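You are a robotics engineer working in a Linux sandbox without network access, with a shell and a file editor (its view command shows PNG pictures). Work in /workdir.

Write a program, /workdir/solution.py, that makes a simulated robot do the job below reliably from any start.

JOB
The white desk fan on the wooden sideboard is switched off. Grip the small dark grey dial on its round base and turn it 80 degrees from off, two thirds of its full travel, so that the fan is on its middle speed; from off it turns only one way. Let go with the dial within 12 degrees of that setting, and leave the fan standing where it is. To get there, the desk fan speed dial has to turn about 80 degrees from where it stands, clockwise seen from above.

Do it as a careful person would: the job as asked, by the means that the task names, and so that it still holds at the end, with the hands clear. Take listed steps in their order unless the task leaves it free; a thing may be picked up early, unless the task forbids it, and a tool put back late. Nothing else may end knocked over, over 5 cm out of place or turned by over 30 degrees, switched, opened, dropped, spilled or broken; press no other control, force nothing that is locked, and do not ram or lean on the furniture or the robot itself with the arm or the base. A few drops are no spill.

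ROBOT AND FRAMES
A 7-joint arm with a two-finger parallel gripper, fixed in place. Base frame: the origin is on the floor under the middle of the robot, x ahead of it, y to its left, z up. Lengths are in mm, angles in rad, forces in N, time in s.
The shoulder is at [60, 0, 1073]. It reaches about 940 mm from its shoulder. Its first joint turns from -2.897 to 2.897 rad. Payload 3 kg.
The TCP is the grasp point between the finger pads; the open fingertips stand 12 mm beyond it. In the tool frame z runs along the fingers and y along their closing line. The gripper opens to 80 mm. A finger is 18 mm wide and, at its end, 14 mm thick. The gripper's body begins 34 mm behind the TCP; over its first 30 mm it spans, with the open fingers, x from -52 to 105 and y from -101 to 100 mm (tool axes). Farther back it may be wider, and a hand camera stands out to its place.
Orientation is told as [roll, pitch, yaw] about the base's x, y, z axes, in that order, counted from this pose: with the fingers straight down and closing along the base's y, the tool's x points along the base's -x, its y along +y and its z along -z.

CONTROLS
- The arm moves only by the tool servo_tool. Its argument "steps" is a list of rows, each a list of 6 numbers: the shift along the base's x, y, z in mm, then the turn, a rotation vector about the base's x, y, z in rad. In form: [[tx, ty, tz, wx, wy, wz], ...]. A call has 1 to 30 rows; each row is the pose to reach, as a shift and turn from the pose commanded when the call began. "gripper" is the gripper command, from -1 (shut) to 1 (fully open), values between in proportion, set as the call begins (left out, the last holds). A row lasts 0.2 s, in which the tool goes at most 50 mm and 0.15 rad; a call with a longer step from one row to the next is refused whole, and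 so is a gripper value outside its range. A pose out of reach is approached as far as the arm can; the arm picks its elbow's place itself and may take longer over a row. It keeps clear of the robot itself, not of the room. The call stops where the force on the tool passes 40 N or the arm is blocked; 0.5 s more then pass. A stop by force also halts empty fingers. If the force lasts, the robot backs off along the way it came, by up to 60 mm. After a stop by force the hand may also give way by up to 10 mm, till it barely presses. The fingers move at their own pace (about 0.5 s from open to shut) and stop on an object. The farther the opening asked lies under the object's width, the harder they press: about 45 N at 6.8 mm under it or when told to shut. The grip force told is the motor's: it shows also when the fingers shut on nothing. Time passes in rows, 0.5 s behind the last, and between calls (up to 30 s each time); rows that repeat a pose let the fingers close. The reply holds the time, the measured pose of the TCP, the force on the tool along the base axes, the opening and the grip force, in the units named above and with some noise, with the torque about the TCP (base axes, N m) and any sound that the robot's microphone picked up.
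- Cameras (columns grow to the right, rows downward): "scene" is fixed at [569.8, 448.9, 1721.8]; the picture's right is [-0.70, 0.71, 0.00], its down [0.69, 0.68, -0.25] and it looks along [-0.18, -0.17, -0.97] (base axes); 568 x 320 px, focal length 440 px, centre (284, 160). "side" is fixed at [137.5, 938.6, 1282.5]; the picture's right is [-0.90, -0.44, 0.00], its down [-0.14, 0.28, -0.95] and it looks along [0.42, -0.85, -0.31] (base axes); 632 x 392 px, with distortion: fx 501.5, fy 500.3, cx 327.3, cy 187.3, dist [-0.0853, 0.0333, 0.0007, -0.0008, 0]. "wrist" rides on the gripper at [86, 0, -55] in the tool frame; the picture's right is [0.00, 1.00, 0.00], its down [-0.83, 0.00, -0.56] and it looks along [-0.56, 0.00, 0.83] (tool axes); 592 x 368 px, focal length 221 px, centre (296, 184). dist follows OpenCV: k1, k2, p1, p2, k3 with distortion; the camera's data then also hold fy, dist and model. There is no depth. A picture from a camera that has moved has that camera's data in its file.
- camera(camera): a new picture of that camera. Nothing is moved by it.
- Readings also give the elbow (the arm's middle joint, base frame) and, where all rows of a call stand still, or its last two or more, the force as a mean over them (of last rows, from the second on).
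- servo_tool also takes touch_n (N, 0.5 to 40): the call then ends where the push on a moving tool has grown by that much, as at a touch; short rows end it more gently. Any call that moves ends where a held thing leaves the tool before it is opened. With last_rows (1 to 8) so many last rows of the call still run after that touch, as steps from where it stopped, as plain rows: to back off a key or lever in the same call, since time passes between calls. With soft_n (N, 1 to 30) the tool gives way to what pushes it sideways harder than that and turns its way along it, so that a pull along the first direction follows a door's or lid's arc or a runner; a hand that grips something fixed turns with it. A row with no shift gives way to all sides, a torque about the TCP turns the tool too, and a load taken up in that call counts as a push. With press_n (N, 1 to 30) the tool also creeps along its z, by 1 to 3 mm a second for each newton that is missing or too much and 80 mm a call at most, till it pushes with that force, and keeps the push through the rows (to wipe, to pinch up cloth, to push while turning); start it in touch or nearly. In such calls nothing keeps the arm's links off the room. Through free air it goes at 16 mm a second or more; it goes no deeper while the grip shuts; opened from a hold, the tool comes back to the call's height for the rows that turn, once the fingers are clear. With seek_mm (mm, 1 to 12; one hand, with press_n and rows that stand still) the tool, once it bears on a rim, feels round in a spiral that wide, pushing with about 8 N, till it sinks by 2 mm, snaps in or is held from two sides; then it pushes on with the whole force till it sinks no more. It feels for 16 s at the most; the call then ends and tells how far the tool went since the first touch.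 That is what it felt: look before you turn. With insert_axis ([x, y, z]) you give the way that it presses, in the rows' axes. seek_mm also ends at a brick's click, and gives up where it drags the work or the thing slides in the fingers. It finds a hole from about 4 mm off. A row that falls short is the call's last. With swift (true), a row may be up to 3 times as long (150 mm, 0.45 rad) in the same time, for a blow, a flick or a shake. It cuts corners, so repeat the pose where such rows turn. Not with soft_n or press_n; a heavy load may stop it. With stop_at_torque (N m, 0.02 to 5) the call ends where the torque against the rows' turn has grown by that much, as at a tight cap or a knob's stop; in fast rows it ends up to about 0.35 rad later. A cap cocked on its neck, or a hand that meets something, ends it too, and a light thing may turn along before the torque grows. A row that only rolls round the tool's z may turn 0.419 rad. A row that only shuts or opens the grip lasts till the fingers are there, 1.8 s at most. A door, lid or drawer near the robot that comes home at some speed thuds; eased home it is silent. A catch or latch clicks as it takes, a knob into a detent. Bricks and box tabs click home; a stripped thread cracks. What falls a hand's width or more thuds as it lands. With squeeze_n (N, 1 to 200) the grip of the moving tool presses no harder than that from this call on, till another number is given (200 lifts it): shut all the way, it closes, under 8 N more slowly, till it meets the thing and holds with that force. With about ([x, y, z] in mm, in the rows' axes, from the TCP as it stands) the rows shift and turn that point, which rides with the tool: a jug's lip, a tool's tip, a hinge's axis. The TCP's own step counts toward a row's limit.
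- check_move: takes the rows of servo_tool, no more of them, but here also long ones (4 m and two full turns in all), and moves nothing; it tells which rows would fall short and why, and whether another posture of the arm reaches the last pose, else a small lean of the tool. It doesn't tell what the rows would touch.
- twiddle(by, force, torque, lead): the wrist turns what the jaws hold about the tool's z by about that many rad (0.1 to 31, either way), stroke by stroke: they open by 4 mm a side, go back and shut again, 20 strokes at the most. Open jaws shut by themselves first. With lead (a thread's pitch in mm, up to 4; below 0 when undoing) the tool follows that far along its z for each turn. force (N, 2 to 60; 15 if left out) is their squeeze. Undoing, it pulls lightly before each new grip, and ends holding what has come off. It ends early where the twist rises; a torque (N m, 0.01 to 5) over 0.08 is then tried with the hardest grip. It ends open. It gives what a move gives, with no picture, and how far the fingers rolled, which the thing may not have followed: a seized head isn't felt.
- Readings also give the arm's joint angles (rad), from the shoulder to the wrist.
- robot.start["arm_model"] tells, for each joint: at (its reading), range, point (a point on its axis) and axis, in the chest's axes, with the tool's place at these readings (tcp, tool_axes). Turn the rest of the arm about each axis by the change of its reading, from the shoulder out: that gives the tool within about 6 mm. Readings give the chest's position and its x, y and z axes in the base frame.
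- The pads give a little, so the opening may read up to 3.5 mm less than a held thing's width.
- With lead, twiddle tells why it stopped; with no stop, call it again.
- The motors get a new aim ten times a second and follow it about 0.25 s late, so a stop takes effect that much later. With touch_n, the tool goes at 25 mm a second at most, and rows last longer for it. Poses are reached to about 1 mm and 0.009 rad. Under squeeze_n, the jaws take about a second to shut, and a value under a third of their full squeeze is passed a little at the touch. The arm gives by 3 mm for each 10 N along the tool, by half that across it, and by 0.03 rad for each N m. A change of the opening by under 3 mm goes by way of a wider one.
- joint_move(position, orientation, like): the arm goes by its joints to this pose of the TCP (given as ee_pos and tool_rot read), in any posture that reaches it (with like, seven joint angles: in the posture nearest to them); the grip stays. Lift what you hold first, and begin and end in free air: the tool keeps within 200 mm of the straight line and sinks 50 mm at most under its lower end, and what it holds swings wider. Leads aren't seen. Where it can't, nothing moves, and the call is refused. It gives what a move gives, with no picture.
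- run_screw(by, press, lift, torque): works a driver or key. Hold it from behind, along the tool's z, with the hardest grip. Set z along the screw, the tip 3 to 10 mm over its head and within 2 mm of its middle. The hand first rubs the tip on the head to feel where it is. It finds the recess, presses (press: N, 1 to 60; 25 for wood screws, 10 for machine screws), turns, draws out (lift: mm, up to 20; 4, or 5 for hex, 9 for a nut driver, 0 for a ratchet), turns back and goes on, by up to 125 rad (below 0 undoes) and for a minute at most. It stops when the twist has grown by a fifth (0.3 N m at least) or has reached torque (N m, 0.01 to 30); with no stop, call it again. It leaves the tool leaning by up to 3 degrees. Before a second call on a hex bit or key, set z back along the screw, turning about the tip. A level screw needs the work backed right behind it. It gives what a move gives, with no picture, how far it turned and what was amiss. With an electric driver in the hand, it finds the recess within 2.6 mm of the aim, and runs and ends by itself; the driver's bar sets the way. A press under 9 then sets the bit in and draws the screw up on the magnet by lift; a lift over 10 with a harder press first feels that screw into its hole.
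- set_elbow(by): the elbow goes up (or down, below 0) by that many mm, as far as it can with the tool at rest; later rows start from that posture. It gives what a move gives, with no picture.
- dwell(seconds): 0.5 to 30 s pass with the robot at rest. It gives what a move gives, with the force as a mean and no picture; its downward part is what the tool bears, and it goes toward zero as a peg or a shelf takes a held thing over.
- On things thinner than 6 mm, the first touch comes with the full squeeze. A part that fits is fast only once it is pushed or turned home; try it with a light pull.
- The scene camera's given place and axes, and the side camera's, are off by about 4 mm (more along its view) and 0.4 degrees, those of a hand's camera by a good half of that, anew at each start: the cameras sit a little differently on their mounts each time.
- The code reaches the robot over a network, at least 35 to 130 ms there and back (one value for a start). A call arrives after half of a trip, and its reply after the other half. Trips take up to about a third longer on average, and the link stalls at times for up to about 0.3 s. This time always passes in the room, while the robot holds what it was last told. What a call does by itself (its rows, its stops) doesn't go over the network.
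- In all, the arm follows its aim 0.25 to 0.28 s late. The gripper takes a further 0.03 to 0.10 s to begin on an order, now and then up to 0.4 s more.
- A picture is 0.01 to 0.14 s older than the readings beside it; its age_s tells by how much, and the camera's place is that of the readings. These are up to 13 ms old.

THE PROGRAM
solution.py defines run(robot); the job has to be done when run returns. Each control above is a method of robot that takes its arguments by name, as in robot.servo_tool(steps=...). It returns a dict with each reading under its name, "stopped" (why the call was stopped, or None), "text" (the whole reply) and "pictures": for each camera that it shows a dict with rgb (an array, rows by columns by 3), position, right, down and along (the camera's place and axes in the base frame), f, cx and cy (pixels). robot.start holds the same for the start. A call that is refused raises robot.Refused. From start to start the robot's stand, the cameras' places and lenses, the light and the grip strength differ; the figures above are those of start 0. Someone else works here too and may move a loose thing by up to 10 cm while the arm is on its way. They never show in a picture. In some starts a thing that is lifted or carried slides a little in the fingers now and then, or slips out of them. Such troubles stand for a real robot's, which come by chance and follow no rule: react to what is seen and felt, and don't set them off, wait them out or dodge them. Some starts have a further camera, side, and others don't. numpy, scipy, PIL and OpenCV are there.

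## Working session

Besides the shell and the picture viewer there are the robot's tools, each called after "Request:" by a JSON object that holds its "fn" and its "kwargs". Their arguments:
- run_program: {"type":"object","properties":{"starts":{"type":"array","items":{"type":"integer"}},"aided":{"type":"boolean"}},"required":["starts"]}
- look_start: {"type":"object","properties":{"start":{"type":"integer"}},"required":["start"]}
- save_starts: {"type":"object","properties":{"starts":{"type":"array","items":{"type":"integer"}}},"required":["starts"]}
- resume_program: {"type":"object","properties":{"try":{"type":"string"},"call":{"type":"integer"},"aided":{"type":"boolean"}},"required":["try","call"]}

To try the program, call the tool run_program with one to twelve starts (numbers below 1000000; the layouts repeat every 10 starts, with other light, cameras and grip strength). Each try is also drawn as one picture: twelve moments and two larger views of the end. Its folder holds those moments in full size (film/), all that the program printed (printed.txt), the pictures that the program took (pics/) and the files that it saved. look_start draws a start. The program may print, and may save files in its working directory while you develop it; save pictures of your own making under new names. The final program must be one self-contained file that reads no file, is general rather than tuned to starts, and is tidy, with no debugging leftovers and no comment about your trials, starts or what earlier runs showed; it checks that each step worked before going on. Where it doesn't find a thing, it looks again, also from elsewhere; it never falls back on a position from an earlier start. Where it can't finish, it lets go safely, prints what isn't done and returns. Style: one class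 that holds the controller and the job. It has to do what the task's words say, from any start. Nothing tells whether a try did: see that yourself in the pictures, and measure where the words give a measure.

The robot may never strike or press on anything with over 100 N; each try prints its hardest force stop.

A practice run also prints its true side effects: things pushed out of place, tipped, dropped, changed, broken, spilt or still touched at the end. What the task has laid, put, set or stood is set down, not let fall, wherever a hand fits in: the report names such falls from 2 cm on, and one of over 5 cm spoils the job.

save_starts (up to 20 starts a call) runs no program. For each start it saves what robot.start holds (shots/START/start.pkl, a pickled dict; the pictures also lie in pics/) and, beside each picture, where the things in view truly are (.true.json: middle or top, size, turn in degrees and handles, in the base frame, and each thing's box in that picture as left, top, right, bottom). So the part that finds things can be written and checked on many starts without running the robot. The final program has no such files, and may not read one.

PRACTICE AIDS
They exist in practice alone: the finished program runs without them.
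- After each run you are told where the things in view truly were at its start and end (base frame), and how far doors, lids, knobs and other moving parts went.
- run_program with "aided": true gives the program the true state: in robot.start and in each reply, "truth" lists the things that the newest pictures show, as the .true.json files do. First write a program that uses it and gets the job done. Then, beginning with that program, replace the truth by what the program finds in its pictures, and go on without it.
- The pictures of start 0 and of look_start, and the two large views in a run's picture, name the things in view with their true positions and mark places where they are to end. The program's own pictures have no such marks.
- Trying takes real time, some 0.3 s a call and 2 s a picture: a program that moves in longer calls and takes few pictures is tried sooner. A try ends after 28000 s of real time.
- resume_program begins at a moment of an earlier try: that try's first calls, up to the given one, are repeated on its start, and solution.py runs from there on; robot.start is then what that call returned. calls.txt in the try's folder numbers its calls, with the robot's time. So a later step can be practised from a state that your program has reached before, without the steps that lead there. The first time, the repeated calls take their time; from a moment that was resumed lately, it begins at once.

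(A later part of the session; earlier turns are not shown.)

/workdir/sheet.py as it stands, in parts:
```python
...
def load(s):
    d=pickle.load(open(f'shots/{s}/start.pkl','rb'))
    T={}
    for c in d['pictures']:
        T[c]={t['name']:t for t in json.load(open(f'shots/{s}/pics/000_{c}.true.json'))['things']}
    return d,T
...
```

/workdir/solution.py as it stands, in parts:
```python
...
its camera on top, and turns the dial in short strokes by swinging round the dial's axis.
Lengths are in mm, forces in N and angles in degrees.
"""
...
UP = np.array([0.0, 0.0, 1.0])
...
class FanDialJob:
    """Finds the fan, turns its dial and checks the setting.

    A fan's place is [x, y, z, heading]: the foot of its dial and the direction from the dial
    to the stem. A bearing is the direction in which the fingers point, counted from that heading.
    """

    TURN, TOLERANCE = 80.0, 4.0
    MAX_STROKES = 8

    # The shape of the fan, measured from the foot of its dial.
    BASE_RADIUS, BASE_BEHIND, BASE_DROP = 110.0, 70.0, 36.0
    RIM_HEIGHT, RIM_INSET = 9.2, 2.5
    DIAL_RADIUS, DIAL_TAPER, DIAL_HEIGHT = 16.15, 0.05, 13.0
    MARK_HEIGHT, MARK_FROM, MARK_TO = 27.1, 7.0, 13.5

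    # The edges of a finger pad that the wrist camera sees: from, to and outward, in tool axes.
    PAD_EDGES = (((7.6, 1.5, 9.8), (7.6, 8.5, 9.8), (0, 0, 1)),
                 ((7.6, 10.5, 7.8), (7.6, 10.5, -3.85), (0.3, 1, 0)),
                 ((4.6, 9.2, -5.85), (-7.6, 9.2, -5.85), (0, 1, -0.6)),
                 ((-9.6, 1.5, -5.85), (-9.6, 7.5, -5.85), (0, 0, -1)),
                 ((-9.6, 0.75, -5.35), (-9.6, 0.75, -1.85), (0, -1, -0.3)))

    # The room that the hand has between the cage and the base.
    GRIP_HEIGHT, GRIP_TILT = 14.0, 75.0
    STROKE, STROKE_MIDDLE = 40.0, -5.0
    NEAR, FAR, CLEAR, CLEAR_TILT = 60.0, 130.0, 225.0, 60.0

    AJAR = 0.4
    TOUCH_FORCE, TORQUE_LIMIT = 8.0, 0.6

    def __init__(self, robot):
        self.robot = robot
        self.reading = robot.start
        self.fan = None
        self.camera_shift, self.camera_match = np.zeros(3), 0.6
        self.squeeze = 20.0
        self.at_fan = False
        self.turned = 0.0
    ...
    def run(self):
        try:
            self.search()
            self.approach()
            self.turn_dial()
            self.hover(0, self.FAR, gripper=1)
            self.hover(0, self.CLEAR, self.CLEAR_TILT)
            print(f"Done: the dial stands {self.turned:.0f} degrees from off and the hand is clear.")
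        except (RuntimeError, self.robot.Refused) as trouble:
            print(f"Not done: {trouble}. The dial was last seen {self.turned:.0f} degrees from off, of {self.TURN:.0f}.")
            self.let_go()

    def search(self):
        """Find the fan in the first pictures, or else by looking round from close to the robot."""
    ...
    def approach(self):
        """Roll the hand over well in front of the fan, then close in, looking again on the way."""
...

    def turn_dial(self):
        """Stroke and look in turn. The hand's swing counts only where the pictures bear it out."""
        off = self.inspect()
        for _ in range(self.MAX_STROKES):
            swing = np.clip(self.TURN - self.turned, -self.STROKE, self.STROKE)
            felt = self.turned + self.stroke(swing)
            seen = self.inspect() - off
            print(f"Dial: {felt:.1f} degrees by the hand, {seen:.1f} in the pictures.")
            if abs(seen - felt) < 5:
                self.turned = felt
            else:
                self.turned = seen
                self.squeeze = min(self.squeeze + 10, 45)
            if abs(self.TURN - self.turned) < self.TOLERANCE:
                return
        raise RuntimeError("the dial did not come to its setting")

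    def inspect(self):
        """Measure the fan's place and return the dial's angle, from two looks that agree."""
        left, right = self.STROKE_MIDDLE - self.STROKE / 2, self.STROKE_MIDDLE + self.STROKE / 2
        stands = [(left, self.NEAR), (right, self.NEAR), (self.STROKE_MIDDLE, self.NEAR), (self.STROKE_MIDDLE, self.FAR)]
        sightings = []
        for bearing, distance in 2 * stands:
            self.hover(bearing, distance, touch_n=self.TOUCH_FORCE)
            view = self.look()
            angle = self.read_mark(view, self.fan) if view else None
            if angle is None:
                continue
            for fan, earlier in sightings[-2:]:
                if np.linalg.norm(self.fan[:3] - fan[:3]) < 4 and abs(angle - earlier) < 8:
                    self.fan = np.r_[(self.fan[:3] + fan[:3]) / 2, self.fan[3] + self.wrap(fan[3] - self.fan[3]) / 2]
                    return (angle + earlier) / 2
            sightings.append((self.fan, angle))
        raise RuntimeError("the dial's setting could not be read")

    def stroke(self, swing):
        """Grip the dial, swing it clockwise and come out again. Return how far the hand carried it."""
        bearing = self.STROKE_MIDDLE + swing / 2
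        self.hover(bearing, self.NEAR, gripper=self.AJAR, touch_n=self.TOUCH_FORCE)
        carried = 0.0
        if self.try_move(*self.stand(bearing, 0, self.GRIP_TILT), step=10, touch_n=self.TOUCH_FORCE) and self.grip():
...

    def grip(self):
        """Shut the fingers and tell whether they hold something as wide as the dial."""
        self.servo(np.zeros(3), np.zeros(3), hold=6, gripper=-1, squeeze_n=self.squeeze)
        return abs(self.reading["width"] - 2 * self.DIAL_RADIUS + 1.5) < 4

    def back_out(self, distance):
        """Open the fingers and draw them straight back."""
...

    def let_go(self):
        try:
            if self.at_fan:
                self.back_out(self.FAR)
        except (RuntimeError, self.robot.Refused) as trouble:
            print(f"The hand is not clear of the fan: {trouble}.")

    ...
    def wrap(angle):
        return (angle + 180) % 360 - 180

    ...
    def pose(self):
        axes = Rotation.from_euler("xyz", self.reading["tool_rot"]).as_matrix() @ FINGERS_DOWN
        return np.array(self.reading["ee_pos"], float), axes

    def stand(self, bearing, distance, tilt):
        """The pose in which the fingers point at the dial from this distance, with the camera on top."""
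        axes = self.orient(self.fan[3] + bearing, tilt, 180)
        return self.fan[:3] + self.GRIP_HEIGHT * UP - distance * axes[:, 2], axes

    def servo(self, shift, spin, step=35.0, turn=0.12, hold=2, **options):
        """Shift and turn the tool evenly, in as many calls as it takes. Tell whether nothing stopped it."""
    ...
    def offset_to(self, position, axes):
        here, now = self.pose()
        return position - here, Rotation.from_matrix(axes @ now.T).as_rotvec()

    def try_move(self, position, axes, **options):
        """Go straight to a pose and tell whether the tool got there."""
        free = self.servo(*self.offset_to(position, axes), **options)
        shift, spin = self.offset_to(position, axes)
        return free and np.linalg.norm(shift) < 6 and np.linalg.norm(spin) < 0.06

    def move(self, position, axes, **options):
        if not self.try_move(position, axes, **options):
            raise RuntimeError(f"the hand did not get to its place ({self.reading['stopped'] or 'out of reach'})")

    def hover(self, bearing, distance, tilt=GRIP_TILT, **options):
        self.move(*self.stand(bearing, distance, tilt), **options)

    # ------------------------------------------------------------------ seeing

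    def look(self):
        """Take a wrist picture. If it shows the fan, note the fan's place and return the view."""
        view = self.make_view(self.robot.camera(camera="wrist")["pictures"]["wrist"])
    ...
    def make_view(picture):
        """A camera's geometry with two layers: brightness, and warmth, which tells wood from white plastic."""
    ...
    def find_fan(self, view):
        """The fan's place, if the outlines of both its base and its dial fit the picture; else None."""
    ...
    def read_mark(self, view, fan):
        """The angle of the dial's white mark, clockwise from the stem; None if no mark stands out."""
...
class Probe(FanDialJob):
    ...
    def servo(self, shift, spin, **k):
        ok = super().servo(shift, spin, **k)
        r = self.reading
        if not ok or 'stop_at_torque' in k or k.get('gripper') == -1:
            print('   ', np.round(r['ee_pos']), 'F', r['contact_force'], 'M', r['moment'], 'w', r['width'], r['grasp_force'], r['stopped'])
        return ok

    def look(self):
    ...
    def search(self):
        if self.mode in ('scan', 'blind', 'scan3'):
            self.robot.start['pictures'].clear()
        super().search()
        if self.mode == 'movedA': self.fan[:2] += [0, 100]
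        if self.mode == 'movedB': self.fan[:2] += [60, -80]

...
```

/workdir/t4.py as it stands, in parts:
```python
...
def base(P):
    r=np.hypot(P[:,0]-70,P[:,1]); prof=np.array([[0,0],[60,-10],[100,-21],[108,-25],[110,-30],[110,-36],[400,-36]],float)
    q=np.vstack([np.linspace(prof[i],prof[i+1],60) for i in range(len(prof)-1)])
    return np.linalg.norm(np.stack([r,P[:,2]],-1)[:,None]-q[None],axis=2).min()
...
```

Request:
{"fn": "run_program", "kwargs": {"starts": [11,18,0,5,1,2,3,4,6,7,8,9], "aided": false}}

```text
start 11: the program ran to its end; ended at 67 s after 35 calls; force stops 0; side effects: none; picture: runs/006_start11/film.png
truly, at the start (base frame, mm): desk fan speed dial middle [513.0, 370.0, 867.0], turned to 0.0 degrees (shut 0.0, open 120.0)
truly, at the end (base frame, mm): desk fan speed dial middle [513.0, 368.0, 867.0], turned to 81.3 degrees (shut 0.0, open 120.0); desk fan vanes middle [541.0, 369.0, 1085.0], turned to 43257.2 degrees (shut 0.0, open 180.0); desk fan middle [583.0, 369.0, 1019.0], turned -89.0 degrees
truly, parts that move: desk fan speed dial turns from 0 (shut) to 120 (open) degrees: 0 at the start, 0 to 81.3 on the way, 81.3 at the end; desk fan vanes turns from 0 (shut) to 180 (open) degrees: 0 at the start, 0 to 43257.2 on the way, 43257.2 at the end; left sideboard door turns from 0 (shut) to 108 (open) degrees: 0 at the start, 0 to 0 on the way, 0 at the end
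mode scan
look [ 282.    2. 1134.] [517.5 378.4 850.7   2.6]
look [324. 368. 978.] [5.150e+02 3.693e+02 8.552e+02 1.000e-01]
look [391. 371. 901.] [513.4 369.  856.8   0. ]
look [459. 394. 886.] [ 5.121e+02  3.690e+02  8.569e+02 -8.000e-01]
look [456. 355. 886.] [5.124e+02 3.693e+02 8.570e+02 5.000e-01]
    [512. 369. 872.] F [-2.5, 1.6, 0.9] M [0.02, -0.01, -0.02] w 30.6 22.0 None
    [512. 369. 873.] F [0.2, 7.6, 3.2] M [-0.09, 0.06, 0.0] w 30.7 21.5 None
look [460. 394. 886.] [ 5.120e+02  3.680e+02  8.569e+02 -4.000e-01]
look [456. 354. 886.] [512.5 367.8 857.    1.1]
Dial: 40.1 degrees by the hand, 39.8 in the pictures.
    [511. 368. 871.] F [0.4, 2.3, -0.3] M [0.03, -0.06, 0.02] w 30.6 21.5 None
    [511. 369. 872.] F [-0.3, 3.2, 1.0] M [0.0, -0.06, 0.02] w 30.5 22.1 None
look [459. 392. 887.] [ 5.120e+02  3.672e+02  8.571e+02 -1.000e-01]
look [456. 352. 888.] [512.4 367.3 856.9   1.4]
Dial: 80.3 degrees by the hand, 81.8 in the pictures.
Done: the dial stands 80 degrees from off and the hand is clear.

start 18: the program ran to its end; ended at 66 s after 35 calls; force stops 0; side effects: none; picture: runs/006_start18/film.png
truly, at the start (base frame, mm): desk fan speed dial middle [513.0, 320.0, 867.0], turned to 0.0 degrees (shut 0.0, open 120.0); desk fan vanes middle [541.0, 320.0, 1085.0], turned to 0.0 degrees (shut 0.0, open 180.0); desk fan middle [583.0, 320.0, 1019.0], turned -90.0 degrees; desk fan plug middle [838.0, 160.0, 960.0], turned -90.0 degrees; wicker basket middle [618.0, -100.0, 885.0], turned -86.0 degrees; desk fan cord middle [778.0, 104.0, 828.0]
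truly, at the end (base frame, mm): desk fan speed dial middle [513.0, 318.0, 867.0], turned to 80.3 degrees (shut 0.0, open 120.0); desk fan vanes middle [541.0, 318.0, 1085.0], turned to 41842.1 degrees (shut 0.0, open 180.0); desk fan middle [583.0, 319.0, 1019.0], turned -89.0 degrees
truly, parts that move: desk fan speed dial turns from 0 (shut) to 120 (open) degrees: 0 at the start, 0 to 80.3 on the way, 80.3 at the end; desk fan vanes turns from 0 (shut) to 180 (open) degrees: 0 at the start, 0 to 41842.1 on the way, 41842.1 at the end; left sideboard door turns from 0 (shut) to 108 (open) degrees: 0 at the start, 0 to 0 on the way, 0 at the end
mode scan
look [ 278.    0. 1183.] [518.2 327.3 850.6   2.2]
look [323. 320. 976.] [515.3 318.8 853.6  -0. ]
look [388. 318. 903.] [ 5.144e+02  3.188e+02  8.559e+02 -1.000e-01]
look [464. 344. 885.] [ 5.127e+02  3.185e+02  8.566e+02 -8.000e-01]
look [457. 305. 886.] [5.133e+02 3.187e+02 8.565e+02 3.000e-01]
    [511. 319. 868.] F [-1.5, 2.2, -0.1] M [-0.05, 0.01, -0.21] w 31.4 16.9 None
    [511. 319. 869.] F [-3.5, 3.2, -3.0] M [-0.11, -0.01, 0.0] w 31.2 16.1 None
look [460. 342. 886.] [ 5.130e+02  3.169e+02  8.567e+02 -3.000e-01]
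look [457. 303. 887.] [513.  317.4 856.5   0.9]
Dial: 40.2 degrees by the hand, 39.1 in the pictures.
    [512. 318. 870.] F [-0.6, 2.8, 0.1] M [-0.01, 0.03, -0.02] w 30.8 17.2 None
    [512. 319. 870.] F [-0.7, 3.6, 0.4] M [0.02, 0.05, -0.02] w 30.8 17.1 None
look [460. 341. 887.] [ 5.128e+02  3.161e+02  8.565e+02 -1.000e-01]
look [457. 302. 886.] [513.3 316.7 856.5   1. ]
Dial: 79.7 degrees by the hand, 79.0 in the pictures.
Done: the dial stands 80 degrees from off and the hand is clear.

start 0: the program ran to its end; ended at 22 s after 10 calls; force stops 0; side effects: none; picture: runs/006_start0/film.png
truly, at the start (base frame, mm): desk fan speed dial middle [563.0, 420.0, 867.0], turned to 0.0 degrees (shut 0.0, open 120.0); desk fan vanes middle [591.0, 420.0, 1085.0], turned to 0.0 degrees (shut 0.0, open 180.0); desk fan middle [633.0, 420.0, 1019.0], turned -90.0 degrees
truly, at the end (base frame, mm): desk fan speed dial middle [563.0, 420.0, 867.0], turned to 0.0 degrees (shut 0.0, open 120.0)
truly, parts that move: desk fan speed dial turns from 0 (shut) to 120 (open) degrees: 0 at the start, 0 to 0 on the way, 0 at the end; desk fan vanes turns from 0 (shut) to 180 (open) degrees: 0 at the start, 0 to 0 on the way, 0 at the end
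mode blind
blind [ 279.   -0. 1147.] [ 1.1  -1.48 -0.56  2.67 -0.58  1.88  0.85]
blind [ 245.  141. 1149.] [ 1.47 -1.28 -0.48  2.68 -0.46  1.7   0.73]
blind [ 138.  240. 1150.] [ 1.81 -1.1  -0.36  2.66 -0.32  1.56  0.6 ]
blind [-1.000e+00  2.790e+02  1.148e+03] [ 2.13 -0.93 -0.26  2.62 -0.2   1.44  0.44]
blind [ 200.  199. 1149.] [ 1.65 -1.18 -0.43  2.67 -0.4   1.62  0.67]
blind [ 269.   74. 1150.] [ 1.29 -1.39 -0.51  2.68 -0.52  1.79  0.8 ]
blind [ 243. -142. 1148.] [ 0.52 -1.49 -0.59  2.64 -0.63  1.9   0.75]
blind [ 140. -241. 1148.] [ 0.01 -1.48 -0.65  2.59 -0.69  1.92  0.72]
blind [   0. -280. 1150.] [-0.4  -1.48 -0.72  2.52 -0.78  1.94  0.74]
Not done: the fan was not found. The dial was last seen 0 degrees from off, of 80.

start 5: the program ran to its end; ended at 76 s after 37 calls; force stops 0; side effects: none; picture: runs/006_start5/film.png
truly, at the start (base frame, mm): desk fan speed dial middle [513.0, 320.0, 867.0], turned to 0.0 degrees (shut 0.0, open 120.0); desk fan vanes middle [541.0, 320.0, 1085.0], turned to 0.0 degrees (shut 0.0, open 180.0)
truly, at the end (base frame, mm): desk fan speed dial middle [513.0, 321.0, 867.0], turned to 79.3 degrees (shut 0.0, open 120.0); desk fan vanes middle [541.0, 320.0, 1085.0], turned to 37216.9 degrees (shut 0.0, open 180.0); desk fan middle [583.0, 320.0, 1019.0], turned -90.0 degrees
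truly, parts that move: desk fan speed dial turns from 0 (shut) to 120 (open) degrees: 0 at the start, 0 to 79.3 on the way, 79.3 at the end; desk fan vanes turns from 0 (shut) to 180 (open) degrees: 0 at the start, 0 to 37216.9 on the way, 37216.9 at the end; left sideboard door turns from 0 (shut) to 108 (open) degrees: 0 at the start, 0 to 0 on the way, 0 at the end
mode scan3
look [ 140.  243. 1182.] [518.3 321.2 855.4   1.2]
look [323. 318. 981.] [5.143e+02 3.225e+02 8.546e+02 3.000e-01]
look [389. 323. 901.] [5.140e+02 3.223e+02 8.567e+02 3.000e-01]
look [462. 344. 888.] [ 5.131e+02  3.217e+02  8.575e+02 -3.000e-01]
look [456. 308. 887.] [5.128e+02 3.221e+02 8.574e+02 7.000e-01]
    [513. 320. 872.] F [0.9, -4.2, 0.6] M [0.0, 0.01, 0.0] w 30.6 20.3 None
    [513. 320. 872.] F [-0.2, -3.6, 0.3] M [-0.23, 0.09, 0.04] w 30.6 19.7 None
look [460. 347. 887.] [ 5.130e+02  3.218e+02  8.577e+02 -3.000e-01]
look [456. 307. 888.] [5.129e+02 3.221e+02 8.574e+02 8.000e-01]
Dial: 39.9 degrees by the hand, 37.7 in the pictures.
    [515. 321. 870.] F [1.9, -5.4, 0.4] M [0.0, -0.02, -0.02] w 30.5 20.3 None
    [515. 320. 871.] F [2.3, -3.8, 0.4] M [-0.23, 0.1, -0.01] w 30.5 19.8 None
look [461. 346. 886.] [ 5.129e+02  3.222e+02  8.578e+02 -5.000e-01]
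look [456. 308. 888.] [5.129e+02 3.226e+02 8.575e+02 5.000e-01]
Dial: 79.5 degrees by the hand, 76.7 in the pictures.
Done: the dial stands 79 degrees from off and the hand is clear.

start 1: the program ran to its end; ended at 66 s after 34 calls; force stops 0; side effects: none; picture: runs/006_start1/film.png
truly, at the start (base frame, mm): desk fan speed dial middle [513.0, 370.0, 867.0], turned to 0.0 degrees (shut 0.0, open 120.0); wicker basket middle [618.0, -50.0, 885.0], turned -86.0 degrees; desk fan vanes middle [541.0, 370.0, 1085.0], turned to 0.0 degrees (shut 0.0, open 180.0); desk fan middle [583.0, 370.0, 1019.0], turned -90.0 degrees
truly, at the end (base frame, mm): desk fan speed dial middle [513.0, 370.0, 867.0], turned to 79.6 degrees (shut 0.0, open 120.0); desk fan vanes middle [541.0, 370.0, 1085.0], turned to 37520.2 degrees (shut 0.0, open 180.0); desk fan middle [583.0, 370.0, 1019.0], turned -90.0 degrees
truly, parts that move: desk fan speed dial turns from 0 (shut) to 120 (open) degrees: 0 at the start, 0 to 79.6 on the way, 79.6 at the end; desk fan vanes turns from 0 (shut) to 180 (open) degrees: 0 at the start, 0 to 37520.2 on the way, 37520.2 at the end; left sideboard door turns from 0 (shut) to 108 (open) degrees: 0 at the start, 0 to 0 on the way, 0 at the end
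mode movedA
look [321. 472. 977.] [515.7 368.8 854.2  -0.9]
look [332. 438. 982.] [ 5.160e+02  3.701e+02  8.541e+02 -7.000e-01]
look [389. 371. 901.] [5.140e+02 3.705e+02 8.564e+02 1.000e-01]
look [464. 392. 886.] [ 5.128e+02  3.706e+02  8.567e+02 -6.000e-01]
look [457. 358. 887.] [5.127e+02 3.705e+02 8.565e+02 6.000e-01]
    [512. 370. 872.] F [-1.7, -1.9, 0.4] M [-0.05, 0.0, 0.0] w 30.8 19.9 None
    [512. 371. 872.] F [-1.2, 0.0, -0.1] M [-0.05, -0.03, -0.02] w 30.8 19.6 None
look [460. 395. 886.] [ 5.128e+02  3.711e+02  8.565e+02 -7.000e-01]
look [458. 357. 885.] [5.126e+02 3.702e+02 8.567e+02 6.000e-01]
Dial: 39.6 degrees by the hand, 38.8 in the pictures.
    [514. 371. 872.] F [0.1, -1.2, 0.2] M [0.0, -0.01, 0.02] w 30.3 20.2 None
    [513. 370. 872.] F [-1.8, -5.1, 3.5] M [0.05, -0.01, 0.0] w 30.5 20.6 None
look [460. 395. 886.] [ 5.127e+02  3.710e+02  8.565e+02 -7.000e-01]
look [456. 356. 886.] [5.126e+02 3.702e+02 8.566e+02 6.000e-01]
Dial: 80.0 degrees by the hand, 79.5 in the pictures.
Done: the dial stands 80 degrees from off and the hand is clear.

start 2: the program ran to its end; ended at 66 s after 34 calls; force stops 0; side effects: none; picture: runs/006_start2/film.png
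truly, at the start (base frame, mm): desk fan speed dial middle [513.0, 320.0, 867.0], turned to 0.0 degrees (shut 0.0, open 120.0); desk fan vanes middle [541.0, 320.0, 1085.0], turned to 0.0 degrees (shut 0.0, open 180.0); desk fan middle [583.0, 320.0, 1019.0], turned -90.0 degrees
truly, at the end (base frame, mm): desk fan speed dial middle [513.0, 320.0, 867.0], turned to 79.8 degrees (shut 0.0, open 120.0); desk fan vanes middle [541.0, 320.0, 1085.0], turned to 42928.6 degrees (shut 0.0, open 180.0); desk fan middle [583.0, 320.0, 1019.0], turned -90.0 degrees
truly, parts that move: desk fan speed dial turns from 0 (shut) to 120 (open) degrees: 0 at the start, 0 to 79.8 on the way, 79.8 at the end; desk fan vanes turns from 0 (shut) to 180 (open) degrees: 0 at the start, 0 to 42928.6 on the way, 42928.6 at the end; left sideboard door turns from 0 (shut) to 108 (open) degrees: 0 at the start, 0 to 0 on the way, 0 at the end
mode movedB
look [384. 242. 975.] [5.150e+02 3.209e+02 8.539e+02 7.000e-01]
look [328. 386. 981.] [515.5 318.3 854.   -1.2]
look [390. 322. 901.] [ 5.141e+02  3.198e+02  8.569e+02 -4.000e-01]
look [463. 343. 887.] [512.3 319.7 857.   -1.2]
look [457. 306. 886.] [5.128e+02 3.203e+02 8.574e+02 1.000e-01]
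    [513. 320. 871.] F [-0.5, -0.2, 0.1] M [-0.01, -0.01, -0.02] w 30.5 18.0 None
    [513. 320. 872.] F [2.9, 0.4, 4.4] M [-0.24, 0.01, 0.02] w 30.4 17.0 None
look [460. 345. 887.] [512.3 320.2 856.9  -1.3]
look [457. 308. 886.] [ 5.129e+02  3.205e+02  8.571e+02 -1.000e-01]
Dial: 40.2 degrees by the hand, 39.2 in the pictures.
    [512. 320. 872.] F [-0.6, -0.8, 0.4] M [0.02, -0.05, -0.02] w 30.6 17.2 None
    [512. 321. 873.] F [-0.7, 0.8, 3.1] M [-0.03, 0.0, 0.01] w 30.6 17.1 None
look [460. 345. 887.] [512.3 319.9 856.9  -1.3]
look [457. 306. 887.] [512.9 320.5 857.1   0. ]
Dial: 79.9 degrees by the hand, 79.8 in the pictures.
Done: the dial stands 80 degrees from off and the hand is clear.

start 3: the program ran to its end; ended at 76 s after 40 calls; force stops 1, the hardest at 40 N; side effects: none; picture: runs/006_start3/film.png
truly, at the start (base frame, mm): desk fan speed dial middle [563.0, 420.0, 867.0], turned to 0.0 degrees (shut 0.0, open 120.0); desk fan vanes middle [591.0, 420.0, 1085.0], turned to 0.0 degrees (shut 0.0, open 180.0)
truly, at the end (base frame, mm): desk fan speed dial middle [563.0, 420.0, 867.0], turned to 80.2 degrees (shut 0.0, open 120.0); desk fan vanes middle [591.0, 420.0, 1085.0], turned to 41666.4 degrees (shut 0.0, open 180.0); desk fan middle [633.0, 420.0, 1019.0], turned -90.0 degrees
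truly, parts that move: desk fan speed dial turns from 0 (shut) to 120 (open) degrees: 0 at the start, 0 to 80.2 on the way, 80.2 at the end; desk fan vanes turns from 0 (shut) to 180 (open) degrees: 0 at the start, 0 to 41666.4 on the way, 41666.4 at the end; left sideboard door turns from 0 (shut) to 108 (open) degrees: 0 at the start, 0 to 0 on the way, 0 at the end
mode side
look [377. 420. 971.] [ 5.658e+02  4.199e+02  8.530e+02 -1.000e-01]
look [439. 419. 901.] [ 5.646e+02  4.201e+02  8.551e+02 -2.000e-01]
look [510. 446. 885.] [562.4 420.1 855.6  -0.9]
look [508. 406. 884.] [5.631e+02 4.201e+02 8.558e+02 2.000e-01]
    [533. 435. 878.] F [-0.2, -0.3, 0.3] M [-0.01, 0.02, -0.02] w 56.1 0.1 stopped in row 5: the force on the tool passed its limit at 40 N (the readings are from after the stop); the commanded pose is now the measured one
look [510. 468. 885.] [562.6 419.7 855.9  -1.4]
look [508. 406. 886.] [5.629e+02 4.203e+02 8.556e+02 2.000e-01]
Dial: 0.0 degrees by the hand, -0.1 in the pictures.
    [562. 420. 871.] F [-0.7, -3.4, 0.6] M [0.02, 0.06, 0.0] w 30.7 20.8 None
    [561. 421. 871.] F [-2.3, -3.2, 2.5] M [0.02, -0.04, -0.04] w 30.7 21.4 None
look [510. 445. 886.] [562.3 420.1 855.7  -1. ]
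look [506. 406. 885.] [5.629e+02 4.204e+02 8.558e+02 2.000e-01]
Dial: 40.1 degrees by the hand, 38.2 in the pictures.
    [562. 420. 869.] F [-1.8, 1.7, 0.5] M [0.04, -0.01, -0.03] w 31.2 21.0 None
    [562. 420. 869.] F [-0.7, -0.1, 0.1] M [0.02, 0.01, -0.02] w 31.2 20.8 None
look [510. 445. 885.] [ 5.626e+02  4.198e+02  8.557e+02 -8.000e-01]
look [507. 405. 885.] [5.630e+02 4.200e+02 8.558e+02 3.000e-01]
Dial: 80.3 degrees by the hand, 78.1 in the pictures.
Done: the dial stands 80 degrees from off and the hand is clear.

start 4: the program ran to its end; ended at 87 s after 41 calls; force stops 0; side effects: none; picture: runs/006_start4/film.png
truly, at the start (base frame, mm): desk fan speed dial middle [513.0, 370.0, 867.0], turned to 0.0 degrees (shut 0.0, open 120.0); desk fan vanes middle [541.0, 370.0, 1085.0], turned to 0.0 degrees (shut 0.0, open 180.0); desk fan middle [583.0, 370.0, 1019.0], turned -90.0 degrees
truly, at the end (base frame, mm): desk fan speed dial middle [513.0, 370.0, 867.0], turned to 79.8 degrees (shut 0.0, open 120.0); desk fan vanes middle [541.0, 370.0, 1085.0], turned to 38051.0 degrees (shut 0.0, open 180.0); desk fan middle [583.0, 370.0, 1019.0], turned -90.0 degrees
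truly, parts that move: desk fan speed dial turns from 0 (shut) to 120 (open) degrees: 0 at the start, 0 to 79.8 on the way, 79.8 at the end; desk fan vanes turns from 0 (shut) to 180 (open) degrees: 0 at the start, 0 to 38051 on the way, 38051 at the end; left sideboard door turns from 0 (shut) to 108 (open) degrees: 0 at the start, 0 to 0 on the way, 0 at the end
mode short
look [322. 374. 982.] [ 5.148e+02  3.690e+02  8.527e+02 -5.000e-01]
look [390. 369. 901.] [ 5.141e+02  3.695e+02  8.551e+02 -4.000e-01]
look [461. 395. 885.] [512.2 370.  856.2  -0.9]
look [456. 356. 886.] [ 5.129e+02  3.702e+02  8.561e+02 -1.000e-01]
    [478. 371. 871.] F [0.7, 0.3, 0.7] M [0.03, -0.01, -0.02] w 0.0 7.8 None
look [425. 396. 886.] [512.9 369.8 855.8  -1. ]
look [456. 356. 885.] [512.8 370.1 856.   -0. ]
Dial: 0.0 degrees by the hand, -0.0 in the pictures.
    [513. 370. 870.] F [0.1, -0.6, 0.6] M [0.0, -0.03, -0.02] w 30.8 18.7 None
    [513. 370. 870.] F [-0.4, 0.9, 0.3] M [-0.02, 0.04, -0.02] w 31.0 18.1 None
look [460. 395. 884.] [512.5 369.9 856.   -1.1]
look [456. 356. 886.] [512.6 370.1 856.   -0. ]
Dial: 39.7 degrees by the hand, 37.7 in the pictures.
    [512. 370. 871.] F [0.1, 0.4, 0.0] M [-0.01, -0.05, -0.01] w 30.9 18.6 None
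    [512. 370. 871.] F [0.2, 3.0, 1.0] M [-0.14, 0.14, 0.01] w 30.9 18.6 None
look [460. 396. 885.] [512.5 369.8 856.4  -1.1]
look [456. 355. 886.] [5.128e+02 3.702e+02 8.558e+02 1.000e-01]
Dial: 80.0 degrees by the hand, 78.3 in the pictures.
Done: the dial stands 80 degrees from off and the hand is clear.

start 6: the program ran to its end; ended at 79 s after 40 calls; force stops 0; side effects: none; picture: runs/006_start6/film.png
truly, at the start (base frame, mm): desk fan speed dial middle [563.0, 420.0, 867.0], turned to 0.0 degrees (shut 0.0, open 120.0); desk fan vanes middle [591.0, 420.0, 1085.0], turned to 0.0 degrees (shut 0.0, open 180.0); desk fan middle [633.0, 420.0, 1019.0], turned -90.0 degrees
truly, at the end (base frame, mm): desk fan speed dial middle [563.0, 420.0, 867.0], turned to 79.8 degrees (shut 0.0, open 120.0); desk fan vanes middle [591.0, 420.0, 1085.0], turned to 37166.4 degrees (shut 0.0, open 180.0); desk fan middle [633.0, 420.0, 1019.0], turned -90.0 degrees
truly, parts that move: desk fan speed dial turns from 0 (shut) to 120 (open) degrees: 0 at the start, 0 to 79.8 on the way, 79.8 at the end; desk fan vanes turns from 0 (shut) to 180 (open) degrees: 0 at the start, 0 to 37166.4 on the way, 37166.4 at the end; left sideboard door turns from 0 (shut) to 108 (open) degrees: 0 at the start, 0 to 0 on the way, 0 at the end
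mode deep
look [374. 419. 978.] [5.660e+02 4.205e+02 8.529e+02 2.000e-01]
look [443. 420. 900.] [5.646e+02 4.201e+02 8.554e+02 2.000e-01]
look [512. 444. 886.] [ 5.632e+02  4.204e+02  8.562e+02 -4.000e-01]
look [506. 404. 883.] [5.627e+02 4.201e+02 8.563e+02 7.000e-01]
    [572. 417. 877.] F [0.6, 0.3, -0.3] M [-0.01, -0.03, -0.01] w 56.0 0.2 stopped in row 6: the force on the tool changed by as much as was asked; the commanded pose now lies on the row's line, as far along as the tool got
look [542. 444. 885.] [ 5.630e+02  4.204e+02  8.561e+02 -5.000e-01]
look [507. 406. 886.] [5.630e+02 4.200e+02 8.562e+02 7.000e-01]
Dial: 0.0 degrees by the hand, 0.2 in the pictures.
    [563. 420. 870.] F [1.8, -1.5, 0.6] M [0.02, -0.02, -0.15] w 31.1 20.2 None
    [563. 420. 870.] F [1.9, -2.7, 3.5] M [0.0, 0.02, 0.0] w 31.2 19.8 None
look [510. 444. 885.] [ 5.633e+02  4.205e+02  8.564e+02 -5.000e-01]
look [507. 406. 886.] [5.629e+02 4.203e+02 8.560e+02 7.000e-01]
Dial: 40.1 degrees by the hand, 38.5 in the pictures.
    [562. 420. 869.] F [0.8, -0.6, -1.1] M [0.03, -0.05, 0.01] w 30.8 20.0 None
    [562. 420. 869.] F [-6.1, -4.5, 2.7] M [-0.16, 0.16, -0.06] w 30.9 20.1 None
look [511. 444. 886.] [ 5.633e+02  4.205e+02  8.562e+02 -5.000e-01]
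look [508. 406. 884.] [5.630e+02 4.201e+02 8.562e+02 7.000e-01]
Dial: 79.8 degrees by the hand, 78.3 in the pictures.
Done: the dial stands 80 degrees from off and the hand is clear.

start 7: the program ran to its end; ended at 78 s after 42 calls; force stops 0; side effects: none; picture: runs/006_start7/film.png
truly, at the start (base frame, mm): desk fan speed dial middle [513.0, 370.0, 867.0], turned to 0.0 degrees (shut 0.0, open 120.0)
truly, at the end (base frame, mm): desk fan speed dial middle [513.0, 369.0, 867.0], turned to 73.4 degrees (shut 0.0, open 120.0); desk fan vanes middle [541.0, 369.0, 1085.0], turned to 78466.3 degrees (shut 0.0, open 180.0); desk fan middle [583.0, 370.0, 1019.0], turned -90.0 degrees
truly, parts that move: desk fan speed dial turns from 0 (shut) to 120 (open) degrees: 0 at the start, 0 to 73.5 on the way, 73.4 at the end; desk fan vanes turns from 0 (shut) to 180 (open) degrees: 0 at the start, 0 to 78466.3 on the way, 78466.3 at the end; left sideboard door turns from 0 (shut) to 108 (open) degrees: 0 at the start, 0 to 0 on the way, 0 at the end
mode slip
look [335. 369. 972.] [515.5 369.8 856.1  -0. ]
look [389. 369. 905.] [514.5 369.9 857.    0. ]
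look [465. 397. 886.] [512.5 370.3 857.2  -1. ]
look [454. 354. 887.] [5.132e+02 3.697e+02 8.572e+02 6.000e-01]
    [514. 370. 870.] F [-0.1, -2.6, 1.9] M [-0.02, 0.01, 0.02] w 30.8 18.2 None
    [514. 370. 870.] F [-0.2, -0.9, 0.0] M [0.0, 0.03, 0.02] w 30.8 18.5 None
look [460. 395. 886.] [512.8 370.5 857.1  -0.9]
look [457. 356. 886.] [5.129e+02 3.696e+02 8.574e+02 6.000e-01]
Dial: 40.0 degrees by the hand, 25.8 in the pictures.
    [513. 370. 870.] F [-1.9, -0.1, 0.6] M [-0.02, 0.0, -0.02] w 31.1 22.7 None
    [513. 370. 870.] F [-0.3, 1.8, -0.4] M [0.01, 0.01, 0.0] w 30.9 22.4 None
look [460. 396. 886.] [ 5.128e+02  3.698e+02  8.570e+02 -8.000e-01]
look [455. 354. 888.] [513.2 369.2 857.3   0.9]
Dial: 65.7 degrees by the hand, 61.3 in the pictures.
    [514. 369. 871.] F [2.4, 0.9, -0.3] M [-0.03, -0.12, 0.02] w 30.7 23.4 None
    [514. 369. 871.] F [2.1, -1.4, 1.5] M [0.06, 0.03, -0.01] w 30.7 22.6 None
look [461. 395. 886.] [ 5.129e+02  3.698e+02  8.571e+02 -6.000e-01]
look [456. 356. 886.] [5.133e+02 3.689e+02 8.572e+02 8.000e-01]
Dial: 79.9 degrees by the hand, 75.0 in the pictures.
Done: the dial stands 80 degrees from off and the hand is clear.

start 8: the program ran to its end; ended at 102 s after 52 calls; force stops 0; side effects: none; picture: runs/006_start8/film.png
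truly, at the start (base frame, mm): desk fan speed dial middle [513.0, 320.0, 867.0], turned to 0.0 degrees (shut 0.0, open 120.0); desk fan vanes middle [541.0, 320.0, 1085.0], turned to 0.0 degrees (shut 0.0, open 180.0); wicker basket middle [618.0, -100.0, 885.0], turned -86.0 degrees; desk fan middle [583.0, 320.0, 1019.0], turned -90.0 degrees
truly, at the end (base frame, mm): desk fan speed dial middle [512.0, 319.0, 867.0], turned to 79.0 degrees (shut 0.0, open 120.0); desk fan vanes middle [541.0, 319.0, 1085.0], turned to 87582.1 degrees (shut 0.0, open 180.0); desk fan middle [583.0, 320.0, 1019.0], turned -90.0 degrees
truly, parts that move: desk fan speed dial turns from 0 (shut) to 120 (open) degrees: 0 at the start, 0 to 94.1 on the way, 79 at the end; desk fan vanes turns from 0 (shut) to 180 (open) degrees: 0 at the start, 0 to 87582.1 on the way, 87582.1 at the end; left sideboard door turns from 0 (shut) to 108 (open) degrees: 0 at the start, 0 to 0 on the way, 0 at the end
mode over
look [317. 319. 973.] [5.160e+02 3.200e+02 8.559e+02 2.000e-01]
look [389. 321. 903.] [5.144e+02 3.199e+02 8.573e+02 1.000e-01]
look [463. 343. 888.] [ 5.132e+02  3.194e+02  8.577e+02 -8.000e-01]
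look [457. 305. 887.] [5.126e+02 3.199e+02 8.576e+02 8.000e-01]
    [513. 320. 871.] F [-1.6, 3.2, -0.5] M [-0.03, 0.02, 0.01] w 30.6 17.9 None
    [512. 320. 871.] F [-4.1, 0.7, -0.1] M [0.05, 0.01, 0.02] w 30.6 18.6 None
look [459. 344. 887.] [ 5.131e+02  3.191e+02  8.577e+02 -6.000e-01]
look [457. 305. 888.] [512.6 319.6 857.6   1. ]
Dial: 29.8 degrees by the hand, 30.4 in the pictures.
    [512. 319. 871.] F [-1.3, 2.7, -0.7] M [0.03, 0.02, 0.0] w 30.8 20.1 None
    [512. 320. 871.] F [0.2, 3.5, 0.2] M [0.05, 0.02, 0.01] w 30.8 19.2 None
look [460. 344. 887.] [ 5.128e+02  3.189e+02  8.577e+02 -6.000e-01]
look [456. 305. 887.] [512.7 319.3 857.8   1. ]
Dial: 70.0 degrees by the hand, 71.0 in the pictures.
    [512. 319. 872.] F [-0.7, 0.7, 0.3] M [0.0, -0.04, 0.02] w 31.4 19.2 None
    [512. 319. 872.] F [-0.5, 2.2, -0.8] M [-0.02, -0.04, -0.02] w 31.6 18.7 None
look [460. 344. 886.] [ 5.127e+02  3.188e+02  8.580e+02 -5.000e-01]
look [457. 304. 887.] [512.7 319.3 857.8   1. ]
Dial: 79.8 degrees by the hand, 95.2 in the pictures.
    [513. 319. 870.] F [0.1, 0.0, -0.4] M [0.02, 0.09, -0.01] w 31.3 27.8 None
    [513. 319. 870.] F [-0.3, 1.2, 0.7] M [0.06, -0.06, 0.01] w 31.3 28.2 None
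look [460. 345. 888.] [ 5.127e+02  3.185e+02  8.576e+02 -4.000e-01]
look [456. 304. 887.] [512.4 319.1 857.6   1.1]
Dial: 80.0 degrees by the hand, 80.3 in the pictures.
Done: the dial stands 80 degrees from off and the hand is clear.

start 9: the program ran to its end; ended at 63 s after 26 calls; force stops 0; side effects: none; picture: runs/006_start9/film.png
truly, at the start (base frame, mm): desk fan speed dial middle [513.0, 370.0, 867.0], turned to 0.0 degrees (shut 0.0, open 120.0); desk fan vanes middle [541.0, 370.0, 1085.0], turned to 0.0 degrees (shut 0.0, open 180.0); desk fan middle [583.0, 370.0, 1019.0], turned -90.0 degrees
truly, at the end (base frame, mm): desk fan speed dial middle [513.0, 370.0, 867.0], turned to 39.9 degrees (shut 0.0, open 120.0); desk fan vanes middle [541.0, 370.0, 1085.0], turned to 283.1 degrees (shut 0.0, open 180.0); desk fan middle [583.0, 370.0, 1019.0], turned -90.0 degrees
truly, parts that move: desk fan speed dial turns from 0 (shut) to 120 (open) degrees: 0 at the start, 0 to 39.9 on the way, 39.9 at the end; desk fan vanes turns from 0 (shut) to 180 (open) degrees: 0 at the start, 0 to 283.1 on the way, 283.1 at the end; left sideboard door turns from 0 (shut) to 108 (open) degrees: 0 at the start, 0 to 0 on the way, 0 at the end
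mode lost
look [319. 370. 978.] [5.157e+02 3.703e+02 8.555e+02 1.000e-01]
look [390. 371. 903.] [ 5.137e+02  3.704e+02  8.569e+02 -1.000e-01]
look [461. 395. 888.] [512.4 370.7 857.   -0.9]
look [457. 357. 886.] [5.124e+02 3.701e+02 8.572e+02 6.000e-01]
    [512. 370. 871.] F [0.5, 0.1, 0.4] M [-0.04, 0.01, 0.01] w 30.9 17.5 None
    [512. 370. 871.] F [-0.4, 0.0, 0.1] M [0.04, 0.01, -0.01] w 30.9 17.3 None
Not done: the dial's setting could not be read. The dial was last seen 0 degrees from off, of 80.
```

```bash
cd /workdir && cp final_v1.py solution.py && cat >> solution.py <<'E'


def run(robot):
    J = FanDialJob(robot)
    J.search(); J.approach()
    f0 = J.fan.copy()
    for off in [(0,0,0),(-50,0,0),(0,100,0),(0,-100,0),(-50,-85,0),(-50,85,0),(100,0,0),(70,70,0),(70,-70,0),(0,0,15),(0,0,-15)]:
        J.fan = f0 + [off[0], off[1], 0, off[2]]
        rows = [np.concatenate(J.offset_to(*J.stand(b, d, 75))).tolist() for b, d in ((0,130),(-25,60),(-5,60),(15,60),(15,0),(-5,0),(-25,0))]
        r = robot.check_move(steps=rows)
        print(off, r['text'][:330].replace('\n', ' | '))
    print({k: v for k, v in r.items() if k != 'text'})
E
```

```text
(no output)
```

Request:
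{"fn": "run_program", "kwargs": {"starts": [0,1,2], "aided": false}}

```text
start 0: the program ran to its end; ended at 14 s after 17 calls; force stops 0; side effects: none; picture: runs/007_start0/film.png
truly, at the start (base frame, mm): desk fan speed dial middle [563.0, 420.0, 867.0], turned to 0.0 degrees (shut 0.0, open 120.0); desk fan vanes middle [591.0, 420.0, 1085.0], turned to 0.0 degrees (shut 0.0, open 180.0); desk fan middle [633.0, 420.0, 1019.0], turned -90.0 degrees
truly, at the end (base frame, mm): desk fan speed dial middle [563.0, 420.0, 867.0], turned to 0.0 degrees (shut 0.0, open 120.0); desk fan middle [633.0, 420.0, 1019.0], turned -90.0 degrees; desk fan vanes middle [591.0, 420.0, 1085.0], turned to 0.0 degrees (shut 0.0, open 180.0)
truly, parts that move: desk fan speed dial turns from 0 (shut) to 120 (open) degrees: 0 at the start, 0 to 0 on the way, 0 at the end; desk fan vanes turns from 0 (shut) to 180 (open) degrees: 0 at the start, 0 to 0 on the way, 0 at the end
(0, 0, 0) every row is in reach
(-50, 0, 0) every row is in reach
(0, 100, 0) every row is in reach
(0, -100, 0) every row is in reach
(-50, -85, 0) every row is in reach
(-50, 85, 0) every row is in reach
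(100, 0, 0) every row is in reach
(70, 70, 0) every row is in reach
(70, -70, 0) every row is in reach
(0, 0, 15) every row is in reach
(0, 0, -15) every row is in reach
{'stopped': None, 'every row is in reach': '', 'pictures': {}}

start 1: the program ran to its end; ended at 15 s after 17 calls; force stops 0; side effects: none; picture: runs/007_start1/film.png
truly, at the start (base frame, mm): desk fan speed dial middle [513.0, 370.0, 867.0], turned to 0.0 degrees (shut 0.0, open 120.0); wicker basket middle [618.0, -50.0, 885.0], turned -86.0 degrees; desk fan vanes middle [541.0, 370.0, 1085.0], turned to 0.0 degrees (shut 0.0, open 180.0); desk fan middle [583.0, 370.0, 1019.0], turned -90.0 degrees
truly, at the end (base frame, mm): desk fan speed dial middle [513.0, 370.0, 867.0], turned to 0.0 degrees (shut 0.0, open 120.0); desk fan middle [583.0, 370.0, 1019.0], turned -90.0 degrees; desk fan vanes middle [541.0, 370.0, 1085.0], turned to 0.0 degrees (shut 0.0, open 180.0)
truly, parts that move: desk fan speed dial turns from 0 (shut) to 120 (open) degrees: 0 at the start, 0 to 0 on the way, 0 at the end; desk fan vanes turns from 0 (shut) to 180 (open) degrees: 0 at the start, 0 to 0 on the way, 0 at the end
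(0, 0, 0) every row is in reach
(-50, 0, 0) every row is in reach
(0, 100, 0) every row is in reach
(0, -100, 0) every row is in reach
(-50, -85, 0) every row is in reach
(-50, 85, 0) every row is in reach
(100, 0, 0) every row is in reach
(70, 70, 0) every row is in reach
(70, -70, 0) every row is in reach
(0, 0, 15) every row is in reach
(0, 0, -15) every row is in reach
{'stopped': None, 'every row is in reach': '', 'pictures': {}}

start 2: the program ran to its end; ended at 14 s after 17 calls; force stops 0; side effects: none; picture: runs/007_start2/film.png
truly, at the start (base frame, mm): desk fan speed dial middle [513.0, 320.0, 867.0], turned to 0.0 degrees (shut 0.0, open 120.0); desk fan vanes middle [541.0, 320.0, 1085.0], turned to 0.0 degrees (shut 0.0, open 180.0); desk fan middle [583.0, 320.0, 1019.0], turned -90.0 degrees
truly, at the end (base frame, mm): desk fan speed dial middle [513.0, 320.0, 867.0], turned to 0.0 degrees (shut 0.0, open 120.0); desk fan middle [583.0, 320.0, 1019.0], turned -90.0 degrees; desk fan vanes middle [541.0, 320.0, 1085.0], turned to 0.0 degrees (shut 0.0, open 180.0)
truly, parts that move: desk fan speed dial turns from 0 (shut) to 120 (open) degrees: 0 at the start, 0 to 0 on the way, 0 at the end; desk fan vanes turns from 0 (shut) to 180 (open) degrees: 0 at the start, 0 to 0 on the way, 0 at the end
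(0, 0, 0) every row is in reach
(-50, 0, 0) every row is in reach
(0, 100, 0) every row is in reach
(0, -100, 0) every row is in reach
(-50, -85, 0) every row is in reach
(-50, 85, 0) every row is in reach
(100, 0, 0) every row is in reach
(70, 70, 0) every row is in reach
(70, -70, 0) every row is in reach
(0, 0, 15) would fall short: row 4, 5 (row 4: joint 5 at its end (1 is at the shoulder); short by 3.0 mm and 0.052 rad; another posture of the arm reaches the last pose)
(0, 0, -15) every row is in reach
{'stopped': None, 'every row is in reach': '', 'pictures': {}}
```

```bash
cd /workdir && python3 - <<'E'
s=open('final_v1.py').read()
a=s.index("    def turn_dial"); b=s.index("    def grip(")
s=s[:a]+'''    def turn_dial(self):
        """Stroke and look in turn. The hand's swing counts only where the pictures bear it out."""
        off = self.inspect()
        for _ in range(self.MAX_STROKES):
            self.turned += self.stroke(np.clip(self.TURN - self.turned, -self.STROKE, self.STROKE))
            seen = self.inspect() - off
            if abs(seen - self.turned) < 6:
                self.turned = (self.turned + seen) / 2
            else:
                self.turned = seen
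                self.squeeze = min(self.squeeze + 10, 45)
            if abs(self.TURN - self.turned) < self.TOLERANCE:
                return
        raise RuntimeError("the dial did not come to its setting")

    def inspect(self):
        """Measure the fan's place and return the dial's angle, from two looks that agree."""
        middle, half = self.STROKE_MIDDLE, self.STROKE / 2
        stands = [(middle - half, self.NEAR), (middle + half, self.NEAR), (middle, self.NEAR), (middle, self.FAR)]
        sightings = []
        for bearing, distance in 2 * stands:
            if not self.feel_to(bearing, distance):
                self.back_out(self.NEAR)
            view = self.look()
            angle = self.read_mark(view, self.fan) if view else None
            if angle is None:
                continue
            for fan, earlier in sightings[-2:]:
                if np.linalg.norm(self.fan[:3] - fan[:3]) < 4 and abs(angle - earlier) < 8:
                    self.fan = np.r_[(self.fan[:3] + fan[:3]) / 2, self.fan[3] + self.wrap(fan[3] - self.fan[3]) / 2]
                    return (angle + earlier) / 2
            sightings.append((self.fan, angle))
        raise RuntimeError("the dial's setting could not be read")

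    def stroke(self, swing):
        """Grip the dial, swing it clockwise and come out again. Return how far the hand carried it."""
        bearing = self.STROKE_MIDDLE + swing / 2
        carried = 0.0
        if self.feel_to(bearing, self.NEAR, gripper=self.AJAR) and self.feel_to(bearing, 0, step=3) and self.grip():
            _, before = self.pose()
            self.servo(np.zeros(3), -np.radians(swing) * UP, turn=0.06, stop_at_torque=self.TORQUE_LIMIT)
            _, after = self.pose()
            carried = -np.degrees(Rotation.from_matrix(after @ before.T).as_rotvec()[2])
        self.back_out(self.NEAR)
        return carried

'''+s[b:]
s=s.replace("TURN, TOLERANCE = 80.0, 4.0","TURN, TOLERANCE = 80.0, 3.5")
s=s.replace("The dial was last seen {self.turned:.0f} degrees from off, of {self.TURN:.0f}.","The dial is turned by about {self.turned:.0f} of {self.TURN:.0f} degrees.")
s=s.replace("Done: the dial stands {self.turned:.0f}","Done: the dial stands about {self.turned:.0f}")
s=s.replace('''        self.move(*self.stand(bearing, distance, tilt), **options)
''','''        self.move(*self.stand(bearing, distance, tilt), **options)

    def feel_to(self, bearing, distance, **options):
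        """Move slowly close to the fan, stopping at any touch. Tell whether the hand got there."""
        return self.try_move(*self.stand(bearing, distance, self.GRIP_TILT), touch_n=self.TOUCH_FORCE, **options)
''')
s=s.replace('''    def let_go(self):
        try:''','''    def let_go(self):
        """Leave the fan safely when the job is broken off."""
        try:''')
s=s.replace("Lengths are in mm, forces in N and angles in degrees.","Lengths are in mm, forces in N and angles in degrees; only the tool's rotation vectors are in rad.")
s=s.replace('''    # The room that the hand has between the cage and the base.
    GRIP_HEIGHT, GRIP_TILT = 14.0, 75.0
    STROKE, STROKE_MIDDLE = 40.0, -5.0
    NEAR, FAR, CLEAR, CLEAR_TILT = 60.0, 130.0, 225.0, 60.0

    AJAR = 0.4
    TOUCH_FORCE, TORQUE_LIMIT = 8.0, 0.6
''','''    # The grip and the range of bearings for which the hand has room between the cage and the base.
    GRIP_HEIGHT, GRIP_TILT = 14.0, 75.0
    STROKE, STROKE_MIDDLE = 40.0, -5.0
    AJAR = 0.4
    TOUCH_FORCE, TORQUE_LIMIT = 8.0, 0.6

    # How far the fingers stand from the dial for a look.
    NEAR, FAR, CLEAR, CLEAR_TILT = 60.0, 130.0, 225.0, 60.0
''')
open('final_v2.py','w').write(s); open('solution.py','w').write(s)
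E
cat > t15.py <<'E'
import sys,glob,os
from solution import *; from sheet import load
np.set_printoptions(suppress=True,precision=1,linewidth=200)
hard=int(sys.argv[1]); rng=np.random.default_rng(hard)
def degrade(par,rgb):
    g,cast,blur,noise=par
    im=rgb.astype(np.float32)*g*np.array([1+cast,1,1-cast],np.float32)
    if blur>0: im=cv2.GaussianBlur(im,(0,0),blur)
    return np.clip(im+rng.normal(0,noise,im.shape),0,255).astype(np.uint8)
class F: start={}
J=FanDialJob(F()); n=0; E={'wrist':[],'side':[]}; lens=set(); noside=[]
for s in sorted(int(os.path.basename(p)) for p in glob.glob('shots/*')):
    d,T=load(s); al={}
    for c in T: al.update(T[c])
    D=np.array([t for k,t in al.items() if 'dial' in k][0]['pivot']); n+=1
    w=d['pictures']['wrist']; lens.add((round(w['f']),w['rgb'].shape,tuple(np.round((np.array(w['position'])-d['ee_pos'])/4).astype(int)*4),str(w.get('dist')),tuple(D)))
    if 'side' not in d['pictures']: noside.append(s)
    for c in('wrist','side'):
        if c not in d['pictures']: continue
        p=dict(d['pictures'][c])
        if hard: p['rgb']=degrade((rng.uniform(.55,1.3),rng.uniform(-.14,.14),rng.uniform(0,1.1),rng.uniform(0,6)),p['rgb'])
        f=J.find_fan(J.make_view(p))
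        if f is None: print(s,c,'none',end='; '); continue
        e=np.r_[f[:3]-D,f[3]]; E[c].append(e)
        if np.linalg.norm(e[:3])>35 or abs(e[3])>8: print('\nBAD',s,c,e)
print()
for c in E: print(c,len(E[c]),'of',n,np.min(E[c],0),np.max(E[c],0))
if not hard: print(noside); [print(l[:2],np.array(l[2]),l[3],np.array(l[4])) for l in sorted(lens)]
E
```

```text
(no output)
```

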